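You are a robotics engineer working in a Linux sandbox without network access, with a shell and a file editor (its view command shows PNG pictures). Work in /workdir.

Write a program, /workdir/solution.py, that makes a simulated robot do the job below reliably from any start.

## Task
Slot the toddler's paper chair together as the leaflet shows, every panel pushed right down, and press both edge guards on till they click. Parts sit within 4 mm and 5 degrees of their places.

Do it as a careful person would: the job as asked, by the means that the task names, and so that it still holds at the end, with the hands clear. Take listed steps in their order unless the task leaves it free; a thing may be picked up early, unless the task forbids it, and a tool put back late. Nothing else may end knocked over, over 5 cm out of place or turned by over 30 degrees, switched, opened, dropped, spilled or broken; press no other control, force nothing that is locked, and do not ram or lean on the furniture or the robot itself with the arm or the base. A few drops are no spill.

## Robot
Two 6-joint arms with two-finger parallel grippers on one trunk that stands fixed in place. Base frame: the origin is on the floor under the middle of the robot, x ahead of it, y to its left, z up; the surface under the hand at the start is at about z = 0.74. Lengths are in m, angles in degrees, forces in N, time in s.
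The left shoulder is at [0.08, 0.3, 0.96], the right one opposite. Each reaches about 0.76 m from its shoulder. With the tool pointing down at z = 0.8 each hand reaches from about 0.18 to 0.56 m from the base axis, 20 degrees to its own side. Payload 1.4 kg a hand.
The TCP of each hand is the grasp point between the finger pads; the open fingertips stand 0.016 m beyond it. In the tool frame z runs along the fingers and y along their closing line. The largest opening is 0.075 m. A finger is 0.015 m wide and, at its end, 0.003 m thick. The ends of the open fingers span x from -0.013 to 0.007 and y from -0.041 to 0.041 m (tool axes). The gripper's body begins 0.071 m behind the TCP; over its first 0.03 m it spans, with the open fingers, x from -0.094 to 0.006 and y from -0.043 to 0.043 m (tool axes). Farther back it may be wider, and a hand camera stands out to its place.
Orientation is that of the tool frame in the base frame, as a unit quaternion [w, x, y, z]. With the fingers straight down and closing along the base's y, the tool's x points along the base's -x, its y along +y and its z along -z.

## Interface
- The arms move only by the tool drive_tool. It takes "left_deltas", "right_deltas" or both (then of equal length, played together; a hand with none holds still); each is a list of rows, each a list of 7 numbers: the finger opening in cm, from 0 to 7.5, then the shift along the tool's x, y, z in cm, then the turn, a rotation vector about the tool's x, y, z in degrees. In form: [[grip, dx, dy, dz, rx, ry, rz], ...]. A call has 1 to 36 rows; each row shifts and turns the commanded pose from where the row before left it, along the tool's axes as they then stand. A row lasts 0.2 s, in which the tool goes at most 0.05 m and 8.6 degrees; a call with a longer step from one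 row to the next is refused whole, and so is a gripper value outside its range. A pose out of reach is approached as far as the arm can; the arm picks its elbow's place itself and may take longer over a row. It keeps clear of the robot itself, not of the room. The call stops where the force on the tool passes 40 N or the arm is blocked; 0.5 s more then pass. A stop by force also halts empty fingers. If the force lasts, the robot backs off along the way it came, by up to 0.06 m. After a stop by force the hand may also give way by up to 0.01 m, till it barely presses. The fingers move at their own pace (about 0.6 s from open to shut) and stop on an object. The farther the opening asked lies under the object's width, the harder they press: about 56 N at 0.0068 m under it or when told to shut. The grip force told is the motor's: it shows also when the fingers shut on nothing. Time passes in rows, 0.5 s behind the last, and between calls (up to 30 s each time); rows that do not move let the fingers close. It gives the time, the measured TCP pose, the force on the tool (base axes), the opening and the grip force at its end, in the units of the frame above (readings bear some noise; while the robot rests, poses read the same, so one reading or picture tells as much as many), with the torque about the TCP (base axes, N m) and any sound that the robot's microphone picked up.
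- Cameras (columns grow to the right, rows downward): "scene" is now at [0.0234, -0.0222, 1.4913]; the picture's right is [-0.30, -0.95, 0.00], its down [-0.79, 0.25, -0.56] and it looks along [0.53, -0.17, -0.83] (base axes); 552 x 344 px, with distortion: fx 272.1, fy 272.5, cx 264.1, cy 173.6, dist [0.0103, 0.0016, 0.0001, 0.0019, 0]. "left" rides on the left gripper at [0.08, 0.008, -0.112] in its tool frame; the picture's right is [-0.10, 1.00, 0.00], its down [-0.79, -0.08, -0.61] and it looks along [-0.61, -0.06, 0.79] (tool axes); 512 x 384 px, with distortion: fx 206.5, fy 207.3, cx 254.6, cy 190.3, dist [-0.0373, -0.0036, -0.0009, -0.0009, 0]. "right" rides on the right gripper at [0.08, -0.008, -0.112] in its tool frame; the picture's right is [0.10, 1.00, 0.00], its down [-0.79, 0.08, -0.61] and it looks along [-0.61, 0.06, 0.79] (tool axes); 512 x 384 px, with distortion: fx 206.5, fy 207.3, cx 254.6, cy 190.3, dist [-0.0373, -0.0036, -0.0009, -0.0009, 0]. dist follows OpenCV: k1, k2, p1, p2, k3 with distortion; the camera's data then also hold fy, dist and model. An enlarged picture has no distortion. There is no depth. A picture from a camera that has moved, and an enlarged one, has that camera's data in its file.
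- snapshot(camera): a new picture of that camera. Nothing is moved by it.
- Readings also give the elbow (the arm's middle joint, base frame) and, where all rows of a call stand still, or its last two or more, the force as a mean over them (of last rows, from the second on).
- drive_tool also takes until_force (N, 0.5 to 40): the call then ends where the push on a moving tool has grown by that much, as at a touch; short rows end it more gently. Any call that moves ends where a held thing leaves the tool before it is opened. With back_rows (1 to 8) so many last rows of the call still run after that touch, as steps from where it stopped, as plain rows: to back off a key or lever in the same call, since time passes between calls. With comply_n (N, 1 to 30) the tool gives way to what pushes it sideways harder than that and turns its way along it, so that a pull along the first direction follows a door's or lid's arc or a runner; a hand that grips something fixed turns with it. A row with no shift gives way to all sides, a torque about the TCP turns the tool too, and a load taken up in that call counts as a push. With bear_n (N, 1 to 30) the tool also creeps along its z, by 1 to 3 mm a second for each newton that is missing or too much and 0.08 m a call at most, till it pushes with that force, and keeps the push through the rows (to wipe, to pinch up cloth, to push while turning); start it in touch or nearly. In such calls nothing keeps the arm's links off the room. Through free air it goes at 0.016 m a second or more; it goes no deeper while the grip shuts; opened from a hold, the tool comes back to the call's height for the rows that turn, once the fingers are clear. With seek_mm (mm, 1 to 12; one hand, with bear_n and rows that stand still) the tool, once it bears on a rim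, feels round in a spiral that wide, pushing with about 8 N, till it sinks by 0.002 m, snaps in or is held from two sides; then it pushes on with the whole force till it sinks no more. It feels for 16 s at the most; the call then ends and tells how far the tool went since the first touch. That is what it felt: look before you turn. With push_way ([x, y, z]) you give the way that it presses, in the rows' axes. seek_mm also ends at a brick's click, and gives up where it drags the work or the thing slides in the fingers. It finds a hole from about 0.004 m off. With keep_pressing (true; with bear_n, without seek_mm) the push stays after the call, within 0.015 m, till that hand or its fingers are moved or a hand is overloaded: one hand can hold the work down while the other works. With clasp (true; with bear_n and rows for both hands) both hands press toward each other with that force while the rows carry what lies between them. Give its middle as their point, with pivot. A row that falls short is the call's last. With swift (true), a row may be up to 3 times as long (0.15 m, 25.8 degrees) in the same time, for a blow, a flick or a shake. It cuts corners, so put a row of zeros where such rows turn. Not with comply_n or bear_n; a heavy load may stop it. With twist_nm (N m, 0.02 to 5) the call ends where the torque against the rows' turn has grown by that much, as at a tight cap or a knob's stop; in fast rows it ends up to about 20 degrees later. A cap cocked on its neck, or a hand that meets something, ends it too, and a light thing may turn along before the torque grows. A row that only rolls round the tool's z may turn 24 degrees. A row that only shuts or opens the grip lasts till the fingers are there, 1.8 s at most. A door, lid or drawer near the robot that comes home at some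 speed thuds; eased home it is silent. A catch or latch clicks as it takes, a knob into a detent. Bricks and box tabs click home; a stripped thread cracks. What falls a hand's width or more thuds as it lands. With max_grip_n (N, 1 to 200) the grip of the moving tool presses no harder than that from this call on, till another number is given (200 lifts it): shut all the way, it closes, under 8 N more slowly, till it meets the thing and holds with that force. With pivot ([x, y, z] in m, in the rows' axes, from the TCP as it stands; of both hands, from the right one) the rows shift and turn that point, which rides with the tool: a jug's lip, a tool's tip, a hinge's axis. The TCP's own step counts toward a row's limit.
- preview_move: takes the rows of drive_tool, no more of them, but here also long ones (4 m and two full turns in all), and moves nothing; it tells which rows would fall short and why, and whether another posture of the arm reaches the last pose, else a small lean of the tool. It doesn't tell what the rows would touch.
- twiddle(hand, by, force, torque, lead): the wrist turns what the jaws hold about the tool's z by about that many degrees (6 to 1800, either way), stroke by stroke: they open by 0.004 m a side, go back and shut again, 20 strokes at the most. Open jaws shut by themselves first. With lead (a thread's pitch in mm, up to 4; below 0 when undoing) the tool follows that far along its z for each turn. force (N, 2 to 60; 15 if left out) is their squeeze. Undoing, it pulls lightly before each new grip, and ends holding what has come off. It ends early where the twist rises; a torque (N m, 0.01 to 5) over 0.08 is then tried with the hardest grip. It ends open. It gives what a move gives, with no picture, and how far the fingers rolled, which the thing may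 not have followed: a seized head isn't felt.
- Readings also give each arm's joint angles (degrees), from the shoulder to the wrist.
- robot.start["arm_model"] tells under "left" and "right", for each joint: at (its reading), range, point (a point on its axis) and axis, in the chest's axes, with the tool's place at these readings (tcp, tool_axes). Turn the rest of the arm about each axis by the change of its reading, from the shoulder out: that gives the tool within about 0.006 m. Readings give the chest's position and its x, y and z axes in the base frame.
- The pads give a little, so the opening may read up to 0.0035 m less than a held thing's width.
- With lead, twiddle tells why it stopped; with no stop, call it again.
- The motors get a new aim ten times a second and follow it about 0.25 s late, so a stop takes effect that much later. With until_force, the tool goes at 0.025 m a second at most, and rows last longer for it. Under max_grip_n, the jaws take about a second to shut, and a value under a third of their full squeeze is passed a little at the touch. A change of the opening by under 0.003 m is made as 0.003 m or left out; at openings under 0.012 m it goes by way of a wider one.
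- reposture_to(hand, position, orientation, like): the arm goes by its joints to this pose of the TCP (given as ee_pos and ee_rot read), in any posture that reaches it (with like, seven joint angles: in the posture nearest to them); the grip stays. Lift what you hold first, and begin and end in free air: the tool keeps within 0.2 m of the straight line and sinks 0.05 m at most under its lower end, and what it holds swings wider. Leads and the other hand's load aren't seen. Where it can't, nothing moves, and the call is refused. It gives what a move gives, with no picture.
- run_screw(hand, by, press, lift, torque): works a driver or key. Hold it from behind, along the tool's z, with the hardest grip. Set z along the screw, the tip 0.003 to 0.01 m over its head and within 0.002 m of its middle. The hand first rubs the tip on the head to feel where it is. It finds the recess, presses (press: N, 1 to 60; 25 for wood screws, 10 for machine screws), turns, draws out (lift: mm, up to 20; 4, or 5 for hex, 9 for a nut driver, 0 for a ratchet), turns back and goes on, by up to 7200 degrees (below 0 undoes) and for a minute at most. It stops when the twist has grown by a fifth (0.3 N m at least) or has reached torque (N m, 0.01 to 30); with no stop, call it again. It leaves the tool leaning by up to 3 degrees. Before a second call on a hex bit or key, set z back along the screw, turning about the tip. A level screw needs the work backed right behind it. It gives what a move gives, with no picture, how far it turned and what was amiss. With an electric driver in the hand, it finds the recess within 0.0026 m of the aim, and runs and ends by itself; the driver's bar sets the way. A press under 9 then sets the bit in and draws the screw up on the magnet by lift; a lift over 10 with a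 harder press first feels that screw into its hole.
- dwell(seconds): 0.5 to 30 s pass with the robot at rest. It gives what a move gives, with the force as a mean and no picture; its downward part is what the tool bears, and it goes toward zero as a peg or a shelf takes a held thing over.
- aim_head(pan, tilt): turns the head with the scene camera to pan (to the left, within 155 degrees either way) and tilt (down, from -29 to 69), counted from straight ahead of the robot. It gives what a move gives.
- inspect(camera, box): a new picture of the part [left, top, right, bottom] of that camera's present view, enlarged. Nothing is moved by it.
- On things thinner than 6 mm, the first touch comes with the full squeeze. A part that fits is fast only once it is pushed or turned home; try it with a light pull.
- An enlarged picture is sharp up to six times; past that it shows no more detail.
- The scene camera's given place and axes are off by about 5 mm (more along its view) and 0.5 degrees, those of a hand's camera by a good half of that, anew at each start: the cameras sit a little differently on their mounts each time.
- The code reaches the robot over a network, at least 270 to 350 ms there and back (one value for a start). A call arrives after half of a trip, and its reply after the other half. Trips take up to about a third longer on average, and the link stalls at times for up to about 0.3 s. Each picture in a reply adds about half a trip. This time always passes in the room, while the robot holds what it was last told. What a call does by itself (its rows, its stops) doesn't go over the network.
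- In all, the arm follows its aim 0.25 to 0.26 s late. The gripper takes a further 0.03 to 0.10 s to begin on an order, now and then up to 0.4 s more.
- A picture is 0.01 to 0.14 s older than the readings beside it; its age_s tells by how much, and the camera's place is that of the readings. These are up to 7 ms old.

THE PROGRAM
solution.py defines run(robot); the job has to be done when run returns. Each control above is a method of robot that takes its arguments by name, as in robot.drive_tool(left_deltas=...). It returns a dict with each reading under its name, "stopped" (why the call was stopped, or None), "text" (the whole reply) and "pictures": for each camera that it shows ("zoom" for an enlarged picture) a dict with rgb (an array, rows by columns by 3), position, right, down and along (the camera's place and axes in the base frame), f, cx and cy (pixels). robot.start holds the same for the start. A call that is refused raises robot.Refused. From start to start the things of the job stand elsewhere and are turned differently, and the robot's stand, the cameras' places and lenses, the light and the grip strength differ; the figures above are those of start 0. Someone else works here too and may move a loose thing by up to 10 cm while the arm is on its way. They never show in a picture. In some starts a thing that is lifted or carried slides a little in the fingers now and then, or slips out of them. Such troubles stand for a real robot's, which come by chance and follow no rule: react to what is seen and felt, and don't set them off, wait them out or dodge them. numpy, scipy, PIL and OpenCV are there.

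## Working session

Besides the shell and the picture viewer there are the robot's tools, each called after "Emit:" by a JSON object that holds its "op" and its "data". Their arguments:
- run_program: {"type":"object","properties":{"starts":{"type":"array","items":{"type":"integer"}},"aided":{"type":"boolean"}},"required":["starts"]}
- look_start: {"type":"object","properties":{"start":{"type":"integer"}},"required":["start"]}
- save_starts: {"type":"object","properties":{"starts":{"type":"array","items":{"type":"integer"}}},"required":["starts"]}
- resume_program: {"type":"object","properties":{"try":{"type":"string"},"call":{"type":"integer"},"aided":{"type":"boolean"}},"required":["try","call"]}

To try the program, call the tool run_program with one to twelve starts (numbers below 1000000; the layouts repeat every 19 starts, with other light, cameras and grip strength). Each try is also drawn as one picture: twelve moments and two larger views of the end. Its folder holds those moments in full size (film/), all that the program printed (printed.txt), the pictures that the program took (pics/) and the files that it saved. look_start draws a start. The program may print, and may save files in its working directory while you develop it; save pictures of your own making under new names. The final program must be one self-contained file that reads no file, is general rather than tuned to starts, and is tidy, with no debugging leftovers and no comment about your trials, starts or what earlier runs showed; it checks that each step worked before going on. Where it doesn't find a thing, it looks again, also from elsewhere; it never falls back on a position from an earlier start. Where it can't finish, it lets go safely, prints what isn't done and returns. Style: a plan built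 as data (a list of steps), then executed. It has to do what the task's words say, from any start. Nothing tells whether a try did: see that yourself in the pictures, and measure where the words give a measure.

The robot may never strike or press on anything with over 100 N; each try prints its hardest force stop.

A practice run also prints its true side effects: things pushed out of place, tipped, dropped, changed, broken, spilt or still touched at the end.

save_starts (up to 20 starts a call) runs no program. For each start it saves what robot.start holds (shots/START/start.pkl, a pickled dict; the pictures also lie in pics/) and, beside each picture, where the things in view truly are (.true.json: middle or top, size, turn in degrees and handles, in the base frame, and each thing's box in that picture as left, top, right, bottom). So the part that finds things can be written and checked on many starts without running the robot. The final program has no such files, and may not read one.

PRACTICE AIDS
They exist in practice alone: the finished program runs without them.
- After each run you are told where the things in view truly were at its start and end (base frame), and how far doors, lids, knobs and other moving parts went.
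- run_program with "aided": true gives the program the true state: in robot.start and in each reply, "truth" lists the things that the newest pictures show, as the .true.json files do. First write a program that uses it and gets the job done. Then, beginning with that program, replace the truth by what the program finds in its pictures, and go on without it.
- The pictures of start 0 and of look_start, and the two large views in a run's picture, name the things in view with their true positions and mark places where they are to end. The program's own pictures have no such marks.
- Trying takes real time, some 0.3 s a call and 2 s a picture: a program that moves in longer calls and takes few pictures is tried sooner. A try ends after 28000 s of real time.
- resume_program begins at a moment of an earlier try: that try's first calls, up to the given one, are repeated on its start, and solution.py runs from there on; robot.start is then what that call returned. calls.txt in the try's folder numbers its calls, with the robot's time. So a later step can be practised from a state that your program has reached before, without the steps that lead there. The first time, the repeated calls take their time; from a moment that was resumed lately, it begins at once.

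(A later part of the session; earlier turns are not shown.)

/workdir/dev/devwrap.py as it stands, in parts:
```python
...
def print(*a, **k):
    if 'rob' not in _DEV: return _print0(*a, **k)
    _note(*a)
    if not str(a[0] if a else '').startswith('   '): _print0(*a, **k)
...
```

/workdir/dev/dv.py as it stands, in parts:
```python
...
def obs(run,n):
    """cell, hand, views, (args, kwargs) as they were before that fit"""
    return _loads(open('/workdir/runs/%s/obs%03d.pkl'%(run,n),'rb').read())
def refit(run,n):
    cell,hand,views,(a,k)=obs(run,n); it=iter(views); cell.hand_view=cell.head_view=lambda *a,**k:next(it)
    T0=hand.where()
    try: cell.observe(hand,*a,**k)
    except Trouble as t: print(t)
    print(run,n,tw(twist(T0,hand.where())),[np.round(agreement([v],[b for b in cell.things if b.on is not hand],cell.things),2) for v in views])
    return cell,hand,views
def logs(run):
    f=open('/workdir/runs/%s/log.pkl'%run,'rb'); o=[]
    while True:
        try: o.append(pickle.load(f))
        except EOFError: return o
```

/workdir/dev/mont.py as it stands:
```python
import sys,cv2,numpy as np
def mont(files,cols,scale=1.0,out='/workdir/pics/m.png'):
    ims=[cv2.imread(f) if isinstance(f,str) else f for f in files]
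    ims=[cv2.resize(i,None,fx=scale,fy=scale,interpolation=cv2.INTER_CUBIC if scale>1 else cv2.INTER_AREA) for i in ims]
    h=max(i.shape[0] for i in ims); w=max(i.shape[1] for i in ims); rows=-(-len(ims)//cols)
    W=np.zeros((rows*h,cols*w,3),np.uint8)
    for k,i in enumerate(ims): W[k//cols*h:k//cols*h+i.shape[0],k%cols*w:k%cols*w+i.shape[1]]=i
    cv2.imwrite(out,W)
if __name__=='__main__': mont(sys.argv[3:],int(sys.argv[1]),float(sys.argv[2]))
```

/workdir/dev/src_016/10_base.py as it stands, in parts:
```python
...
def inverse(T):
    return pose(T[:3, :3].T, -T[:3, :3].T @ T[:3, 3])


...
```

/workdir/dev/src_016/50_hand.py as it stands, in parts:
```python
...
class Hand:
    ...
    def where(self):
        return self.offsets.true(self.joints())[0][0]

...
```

```bash
cd /workdir/dev; cat > t32.py <<'E'
from dv import *
for run,n in (('017_start89',438),('017_start89',495),('017_start91',356),('016_start66',346),('017_start86',321)):
    cell,hand,views,(a,k)=obs(run,n)
    if hand.load:
        g=inverse(hand.hold); print(run,n,'before: grip at',(g[:3,3]*1e3).round(1),'z',g[:3,2].round(2),'x',g[:3,0].round(2))
        cell,hand,views=refit(run,n); g=inverse(hand.hold); print('     after',(g[:3,3]*1e3).round(1),'z',g[:3,2].round(2))
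    else:
        p=a[1][0][0]; g=inverse(p.T)@hand.where(); print(run,n,'over',(g[:3,3]*1e3).round(1),'z',g[:3,2].round(2),'x',g[:3,0].round(2))
for run,a,b in (('017_start89',432,437),('017_start91',357,361)):
    for n,name,k,r,c in logs(run):
        if a<=n<=b and name=='drive_tool': print(run,n,len(k.get('left_deltas',[])),r['clock'],r['left_ee_pos'],r['left_opening'],r['left_gripper_force'],r['left_contact_force'],r['left_torque'],r.get('heard'))
E
python3 t32.py
```

```text
017_start89 438 before: grip at [-90.   -0.   19.5] z [ 0.42  0.   -0.91] x [-0.91 -0.   -0.42]
017_start89 438 0.7 1.0 -0.1 -0.0 -0.1 -0.2 [array([  0.83, 511.  ]), array([  0.8, 274. ])]
     after [-93.    2.   28.3] z [ 0.51 -0.   -0.86]
017_start89 495 before: grip at [-90.9   1.2  17.5] z [ 0.43 -0.01 -0.9 ] x [-0.9  -0.   -0.43]
017_start89 495 0.8 -0.4 0.4 0.1 -0.2 0.2 [array([  0.78, 771.  ]), array([  0.95, 364.  ])]
     after [-91.1   0.9  17.5] z [ 0.53 -0.   -0.85]
017_start91 356 over [-60.1   0.5  58.9] z [ 0.7  -0.   -0.71] x [-0.71 -0.   -0.7 ]
016_start66 346 before: grip at [-1.7  2.6 32.1] z [ 0.5   0.   -0.87] x [-0.87 -0.   -0.5 ]
016_start66 346 -1.0 -2.1 1.9 -0.4 0.4 -0.3 [array([  0.71, 164.  ]), array([  0.87, 691.  ])]
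     after [ 2.1  1.9 28.2] z [ 0.5  -0.01 -0.87]
017_start86 321 before: grip at [-0.2  1.7 28.2] z [ 0.5   0.04 -0.86] x [-0.86  0.03 -0.5 ]
017_start86 321 -1.1 1.3 2.0 0.3 0.4 -0.1 [array([  0.75, 161.  ]), array([  0.81, 571.  ])]
     after [ 6.3  0.9 27.9] z [ 0.5   0.08 -0.87]
017_start89 433 2 656.4 [0.4261, 0.476, 0.7933] 0.0251 0.1 [0.1, 0.2, 0.7] [-0.01, -0.01, 0.02] None
017_start89 434 1 657.5 [0.4237, 0.4767, 0.7915] 0.0251 0.0 [-0.2, 0.2, -0.4] [0.07, 0.01, 0.02] None
017_start89 435 1 658.7 [0.4233, 0.4765, 0.791] 0.005 53.4 [0.0, -0.4, -0.6] [0.02, -0.02, 0.03] None
017_start89 436 4 660.4 [0.4219, 0.4752, 0.8884] 0.005 54.0 [-0.6, 0.0, -1.1] [0.02, -0.01, 0.05] None
017_start91 357 2 540.2 [0.4019, 0.2993, 0.7874] 0.0262 0.0 [-0.2, -0.6, 1.1] [0.0, 0.0, 0.0] None
017_start91 358 1 541.3 [0.4005, 0.3001, 0.784] 0.0262 0.0 [0.5, -1.1, 0.5] [-0.01, 0.01, 0.05] None
017_start91 359 1 542.6 [0.4001, 0.3006, 0.7838] 0.0051 50.5 [-0.6, 0.5, 0.6] [0.01, 0.08, 0.01] None
017_start91 360 4 544.2 [0.4013, 0.2992, 0.8853] 0.0 38.5 [-1.3, -0.3, -1.1] [-0.04, -0.05, 0.0] None
017_start91 361 4 547.6 [0.4018, 0.2998, 0.9454] 0.0 38.0 [-0.7, 0.0, -0.4] [0.01, -0.01, -0.03] None
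```

```bash
cd /workdir/dev; cat > t33.py <<'E'
from dv import *
for run in sys.argv[1:]:
    L=logs(run); t=0; S=collections.defaultdict(lambda:[0,0,0]); prev='start'; big=[]
    for n,name,k,r,c in L:
        dt=r['clock']-t; t=r['clock']
        rows=max(len(k.get('left_deltas',[])),len(k.get('right_deltas',[])))
        key=name+(' after pic' if prev!='drive_tool' else '')
        S[key][0]+=1; S[key][1]+=dt; S[key][2]+=rows*.2
        if dt-rows*.2>5: big.append(round(dt-rows*.2))
        prev=name
    print(run,round(t),{k:np.round(v).astype(int).tolist() for k,v in S.items()},big)
E
python3 t33.py 017_start81 017_start89; grep checkpoint ../runs/017_start81/notes.txt | cut -c14-
```

```text
 0 call 36 clock 68.2 15:41:13
 1 call 71 clock 124.2 15:45:03
 2 call 103 clock 170.1 15:48:27
 3 call 145 clock 227.5 15:52:25
 4 call 177 clock 272.6 15:54:47
 5 call 211 clock 322.6 15:57:18
 6 call 249 clock 380.8 16:01:01
 7 call 283 clock 427.4 16:04:08
 8 call 317 clock 474.7 16:07:03
 9 call 348 clock 520.2 16:09:51
 10 call 399 clock 600.7 16:15:04
 11 call 452 clock 685.5 16:20:29
 12 call 519 clock 790.0 16:27:01
 13 call 664 clock 1010.5 16:45:07
 14 call 766 clock 1181.9 17:00:45
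 15 call 781 clock 1192.8 17:01:58Traceback (most recent call last):
  File "/workdir/dev/t33.py", line 5, in <module>
    dt=r['clock']-t; t=r['clock']
       ~^^^^^^^^^
KeyError: 'clock'
```

```bash
cd /workdir/dev; sed -i "s/dt=r\['clock'\]-t; t=r\['clock'\]/c_=r.get('clock',t); dt=c_-t; t=c_/" t33.py; python3 t33.py 017_start81 017_start89;  sed -n '/#### 13/,$p' ../runs/017_start81/notes.txt | grep -v '^obs' | cut -c1-150 | head -90
```

```text
017_start81 1193 {'drive_tool after pic': [123, 709, 166], 'aim_head': [3, 4, 0], 'snapshot after pic': [14, 0, 0], 'inspect after pic': [200, 0, 0], 'snapshot': [116, 0, 0], 'drive_tool': [322, 480, 166], 'inspect': [4, 0, 0]} [32, 9, 6, 5, 17, 19, 7, 7, 7, 6, 7, 7, 16, 17, 7, 6, 6, 6]
017_start89 1089 {'drive_tool after pic': [115, 640, 159], 'aim_head': [4, 5, 0], 'snapshot after pic': [10, 0, 0], 'inspect after pic': [175, 0, 0], 'snapshot': [108, 0, 0], 'drive_tool': [288, 444, 160], 'inspect': [3, 0, 0]} [38, 9, 6, 5, 16, 17, 6, 6, 15, 7, 6, 6]
   #### 13 guard
   fits [0.68 0.88 0.75 0.46]
   guard 0.88 [0.351 0.424 0.756] -179 [0. 1. 0.]
   fits [0.9  0.67 0.76 0.62]
   guard 0.9 [0.359 0.376 0.758] 168 [0. 0. 1.]
   move left 0.013 [ 0.34 -0.   -0.94] [-0.115 -0.09   0.168] -120 [-0. -0.  1.]
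   fits [0.69 0.88 0.74 0.46]
   guard 0.88 [0.351 0.425 0.756] -179 [0. 1. 0.]
   fits [0.9  0.79 0.72 0.62]
   guard 0.9 [ 0.332 -0.038  0.908] 65 [0. 0. 1.]
   move right 0.013 [ 0.87  0.   -0.5 ] [ 0.131 -0.12   0.34 ] 0 [0. 0. 1.]
   watch left [ 17. 264. 141.] [ 14.  27.  46.  46.  38. -83.] 6.7 20
   measured 0.86 ['0.92/26', '0.81/31', '0.00/0']
   measured 0.93 ['1.00/12', '0.87/15', '0.00/0']
   measured 0.97 ['1.00/14', '0.94/17', '0.00/0']
   lowered 18 [ 1.2 -0.2 16.5 -0.1  0.4  0.1]
   lowered 15 [ 0.3  0.5 13.8 -0.3  0.2 -0.2]
   lowered 1 [ 1.4 -0.3  7.4  0.6 -1.  -0.3]
   lowered 1 [ 2.3  0.6  5.2  0.4 -1.1 -0. ]
   measured 0.94 ['0.94/18', '0.94/18', '0.00/0']
   lowered 18 [ 0.4  0.6 17.  -0.2  0.5  0.3]
   lowered 15 [-0.2  0.7 13.9 -0.1  0.5 -0.1]
   lowered 1 [ 1.3  0.5 10.3  0.6 -1.6 -0.1]
   lowered 1 [ 1.5  0.4  9.9  0.6 -1.8 -0.1]
   measured 0.97 ['1.00/16', '0.95/19', '0.00/0']
   lowered 18 [-0.8  1.2 17.3  0.  -0.1  0. ]
   lowered 15 [-0.4  1.7 15.3  0.1 -0.1  0.2]
   lowered 1 [ 2.8  2.1 12.2  0.7 -1.3 -0.4]
   lowered 1 [ 2.9  2.4 12.   0.7 -1.9 -0.2]
   measured 0.97 ['1.00/16', '0.95/19', '0.00/0']
   lowered 18 [ 0.3 -2.4 19.   0.1 -0.1  0.1]
   lowered 15 [ 0.2 -2.9 15.8 -0.2 -0.  -0.3]
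   lowered 1 [ 0.4 -0.4  1.8 -0.1 -0.2 -0.2]
   measured 0.92 ['0.89/19', '0.95/19', '0.00/0']
   press on [ 0.2 -0.4  0.6 -0.1 -0.1 -0.2] [4.1, 2.1, 0.7] 
call 662 drive_tool ['heard: snap']
   press 15 [ 0.6 -0.9 -1.4  0.  -0.1 -0.2] [1.0, 0.8, 0.4] snap
== checkpoint 13 call 664 clock 1010.5 16:45:07
   #### 14 guard
   fits [0.69 0.88 0.75 0.46]
   guard 0.88 [0.351 0.425 0.756] -179 [0. 1. 0.]
   move left 0.036 [ 0.   -0.98 -0.17] [-0.115  0.03   0.168] 20 [-0.  0.  1.]
   fits [0.92 0.7  0.7  0.47]
   guard 0.92 [0.318 0.08  0.908] -157 [0. 0. 1.]
   move left 0.013 [-0.77  0.   -0.64] [0.131 0.12  0.34 ] -180 [-0. -0.  1.]
   watch right [  -7. -301.   46.] [ 19.  30.  59.  11.  34. -34.] 4.1 20
   measured 0.95 ['1.00/33', '0.97/33', '0.86/28']
   measured 0.91 ['1.00/20', '0.85/20', '0.86/14']
   measured 0.91 ['1.00/15', '0.80/15', '1.00/5']
   lowered 18 [-1.3  0.1 15.2 -0.2 -0.4 -0. ]
   lowered 15 [ 0.2  2.2 13.5 -0.1 -0.4 -0.2]
   lowered 1 [-0.3  0.3 13.4  0.7  2.   0.1]
   lowered 1 [-0.7  0.1 12.4  0.6  1.9  0.1]
   measured 1.0 ['1.00/15', '1.00/15', '0.00/0']
   lowered 18 [-1.  -0.  12.  -0.2 -0.7  0.1]
   lowered 15 [-1.  -1.  16.5  0.2  0.3  0.2]
   lowered 1 [-1.3 -0.8  3.2 -0.1  0.4 -0. ]
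   measured 0.97 ['0.94/16', '1.00/16', '0.00/0']
   press on [-0.8 -0.8  1.9 -0.1  0.5 -0. ] [3.5, -0.5, 1.7] 
   press 15 [ 0.   0.7  0.4 -0.   0.3  0.1] [-0.8, 1.3, -0.9] 
call 764 drive_tool ['heard: snap']
   press 24 [ 2.4 -0.5  0.6 -0.  -0.7  0.2] [1.2, 0.0, 0.1] snap
== checkpoint 14 call 766 clock 1181.9 17:00:45
   #### 15 whole chair
   checked channel 0.97 [ 0.2  0.1 -0.2  0.1  0.   0.1]
   checked channel 0.92 [-0.1  0.  -0.4  0.  -0.  -0.1]
   checked channel 0.97 [ 0.   0.  -0.4  0.   0.  -0. ]
   checked channel 0.96 [-0.3  0.1 -0.4 -0.  -0.  -0. ]
   checked green slat 0.96 [ 0.1  0.   0.2 -0.1 -0.  -0. ]
   checked yellow slat 0.96 [-0.   0.1  0.  -0.1  0.1 -0.1]
   checked red slat 0.66 [-0.2  0.2 -0.  -0.7  0.3 -0.4]
   checked guard 0.8 [ 0.  -0.1  0.2 -0.  -0.   0. ]
   checked guard 0.85 [-0.2  0.2  0.5  0.   0.   0. ]
== checkpoint 15 call 781 clock 1192.8 17:01:58
done
TRUE in place 12 worst 1.4 ; off: []
```

```bash
cd /workdir/dev; cp -r src src_017; cat ed.py; cat sim.py; cat t6.py; python3 --version
```

```text
def sub(f,*pairs):
    f='/workdir/dev/'+f; s=open(f).read()
    for a,b in zip(pairs[::2],pairs[1::2]):
        assert a in s,(f,a); s=s.replace(a,b)
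    open(f,'w').write(s)
"""kinematic mock, no vision"""
from dv import *
import dv
class Mock:
    class Refused(Exception): pass
    def __init__(s,n):
        s.start=pickle.load(open(f'/workdir/shots/{n}/start.pkl','rb')); s.n=n
        s.truth=json.load(open(f'/workdir/shots/{n}/pics/000_scene.true.json'))['things']
        s.r=dict(s.start,text='',stopped=None); s.clock=0; s.told=dict(left=1,right=1); s.calls=0; s.width=lambda h:0
        s.T={h:pose(Rotation.from_quat([*s.r[h+'_ee_rot'][1:],s.r[h+'_ee_rot'][0]]).as_matrix(),s.r[h+'_ee_pos']) for h in('left','right')}
    def drive_tool(s,left_deltas=(),right_deltas=(),**k):
        s.r=dict(s.r); s.clock+=.85+.2*max(len(left_deltas),len(right_deltas)); s.calls+=1
        for h,rows in(('left',left_deltas),('right',right_deltas)):
            assert len(rows)<=36
            for r in rows:
                assert np.linalg.norm(r[1:4])<=5 and np.linalg.norm(r[4:])<=8.6 and 0<=r[0]<=7.5,r
                if 'until_force' in k: s.clock+=max(0,np.linalg.norm(r[1:4])/2.5-.2)
                s.T[h]=s.T[h]@pose(np.radians(r[4:]),np.array(r[1:4])/100); s.r[h+'_opening']=r[0]/100 or (s.width(h) if s.told[h] else s.r[h+'_opening']); s.told[h]=r[0]
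            q=Rotation.from_matrix(s.T[h][:3,:3]).as_quat(); s.r[h+'_ee_pos']=s.T[h][:3,3].copy(); s.r[h+'_ee_rot']=[q[3],*q[:3]]
        return s.r
    def __getattr__(s,n): return lambda **k:s.r
def survey(c):
    if c.beyond: return
    c.wide=Body("v",None,shift([.03,0,1.49]))
    g=lambda n:[t for t in c.robot.truth if n in t['name']]
    c.frame.T=tpose(g('frame')[0],90,.74); b=dict(min(g('bar'),key=lambda t:t['centre'][1])); b['yaw']=(b['yaw']+90)%180-90
    M=tpose(b,0,.74)@shift([0,.119,0])@inverse(c.stand.T)
    for m in c.group(c.stand): m.T=M@m.T
    for t in g('channel'):
        t=dict(t); t['yaw']=(t['yaw']+90)%180-90; c.things.append(Body('channel',CHANNEL,tpose(t)@pose(X*t['tilt']*DEG*(-1 if t['centre'][1]>c.frame.T[1,3]-.3 else 1))))
    for t in g('guard'): c.things.append(Body('guard',GUARD,tpose(t,90)@pose(X*t['tilt']*DEG*np.random.default_rng(int(t['yaw'])+200).choice([-1,1])),'green'))
    c.beyond=c.unknown_ground()
def observe(c,hand,*a,**k):
    c.robot.clock+=1.5
    hand.offsets.learn(hand.joints(),hand.read(),spread(1,.2)); return []
def patch():
    Cell.wide=None
    Cell.survey=survey; Cell.observe=observe; dv.agreement=lambda *a,**k:(1,100); dv.match=lambda *a:1; dv.find_guards=lambda c:c.waiting("guard")
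def new(n):
    patch(); m=Mock(n); c=Cell(m)
    def width(h):
        T=m.T[h]; o=[b for b in c.things if b.shape not in(FRAME,STAND)]
        b=min(o,key=lambda b:clearance(T[None,None,:3,3],np.zeros(1),[b])[0]); y=abs(inverse(b.T)[:3,:3]@T[:3,1])
        return np.ptp(b.shape.hull,axis=0)[y.argmax()]-.001
    m.width=width; c.open_view(); c.survey(); return c
def prefill(cell,slats=0):
    chans=sorted([b for b in cell.things if b.shape is CHANNEL],key=lambda b:-b.T[1,3])
    plan=[(cell.named(n),in_chair(x,0,109,90)) for n,x in(('rear bar',BAR_X[1]),('front bar',BAR_X[0]))]
    plan+=[(cell.named(n),in_chair(-33.5,y,119)) for n,y in zip(('right rib','middle rib','left rib'),RIB_Y)]
    plan+=[(b,in_chair(x,0,133.5,90)) for b,x in zip(chans,CHANNEL_X[::-1])]
    plan+=[(cell.named(n+' slat'),in_chair(x,0,f+10,-90)) for n,x,f in zip(('green','yellow','red'),SLAT_X,SLAT_FOOT)][:slats]
    for p,T in plan: p.T=cell.frame.T@T; p.on=cell.frame
def why(hand,T,opening,obs):
    q,room=hand.offsets.reading(T); P,j=hand.offsets.true(q); balls=hand_balls(opening); balls[balls[:,2]>-.03,3]-=.008
    links,radii=hand.arm.link_balls(j); rid=carried(P,balls)
    own=np.linalg.norm(rid[:,::3,None]-links[:,None,:7],axis=3)-balls[::3,3,None]-radii[:7]
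    o=[(b.name,k,round(c*1e3)) for b in obs for k,c in (('h',clearance(rid,balls[:,3],[b])[0]),('l',clearance(links,radii,[b])[0])) if c<.015]
    print('q',(q[0]/DEG).round(),'room',room.round(),'own',round(own.min()*1e3+10),np.unravel_index(own.argmin(),own.shape)[1:],o)
Cell.measure=lambda c,hand,*a:(observe(c,hand),1)[1]
_push=Hand.push
Hand.push=lambda h,f:(_push(h,f),setattr(h.cell,'heard','snap'))
Cell.named=lambda c,n:next(b for b in c.things if b.name==n)
Cell.head_view=lambda *a:None
from sim import *
dv.find_guards=lambda c:c.waiting("guard"); dv._check=lambda *a:None; dv._rel=lambda c:None
n=int(sys.argv[1]); dv._cell=lambda r:new(n); dv._layout=lambda r:n%19; dv.PLAN[-1]=dv.PLAN[-1]._replace(do=lambda *a:None)
exec(open(sys.argv[2]).read(),dv.__dict__); dv.run(None)
Python 3.13.15
```

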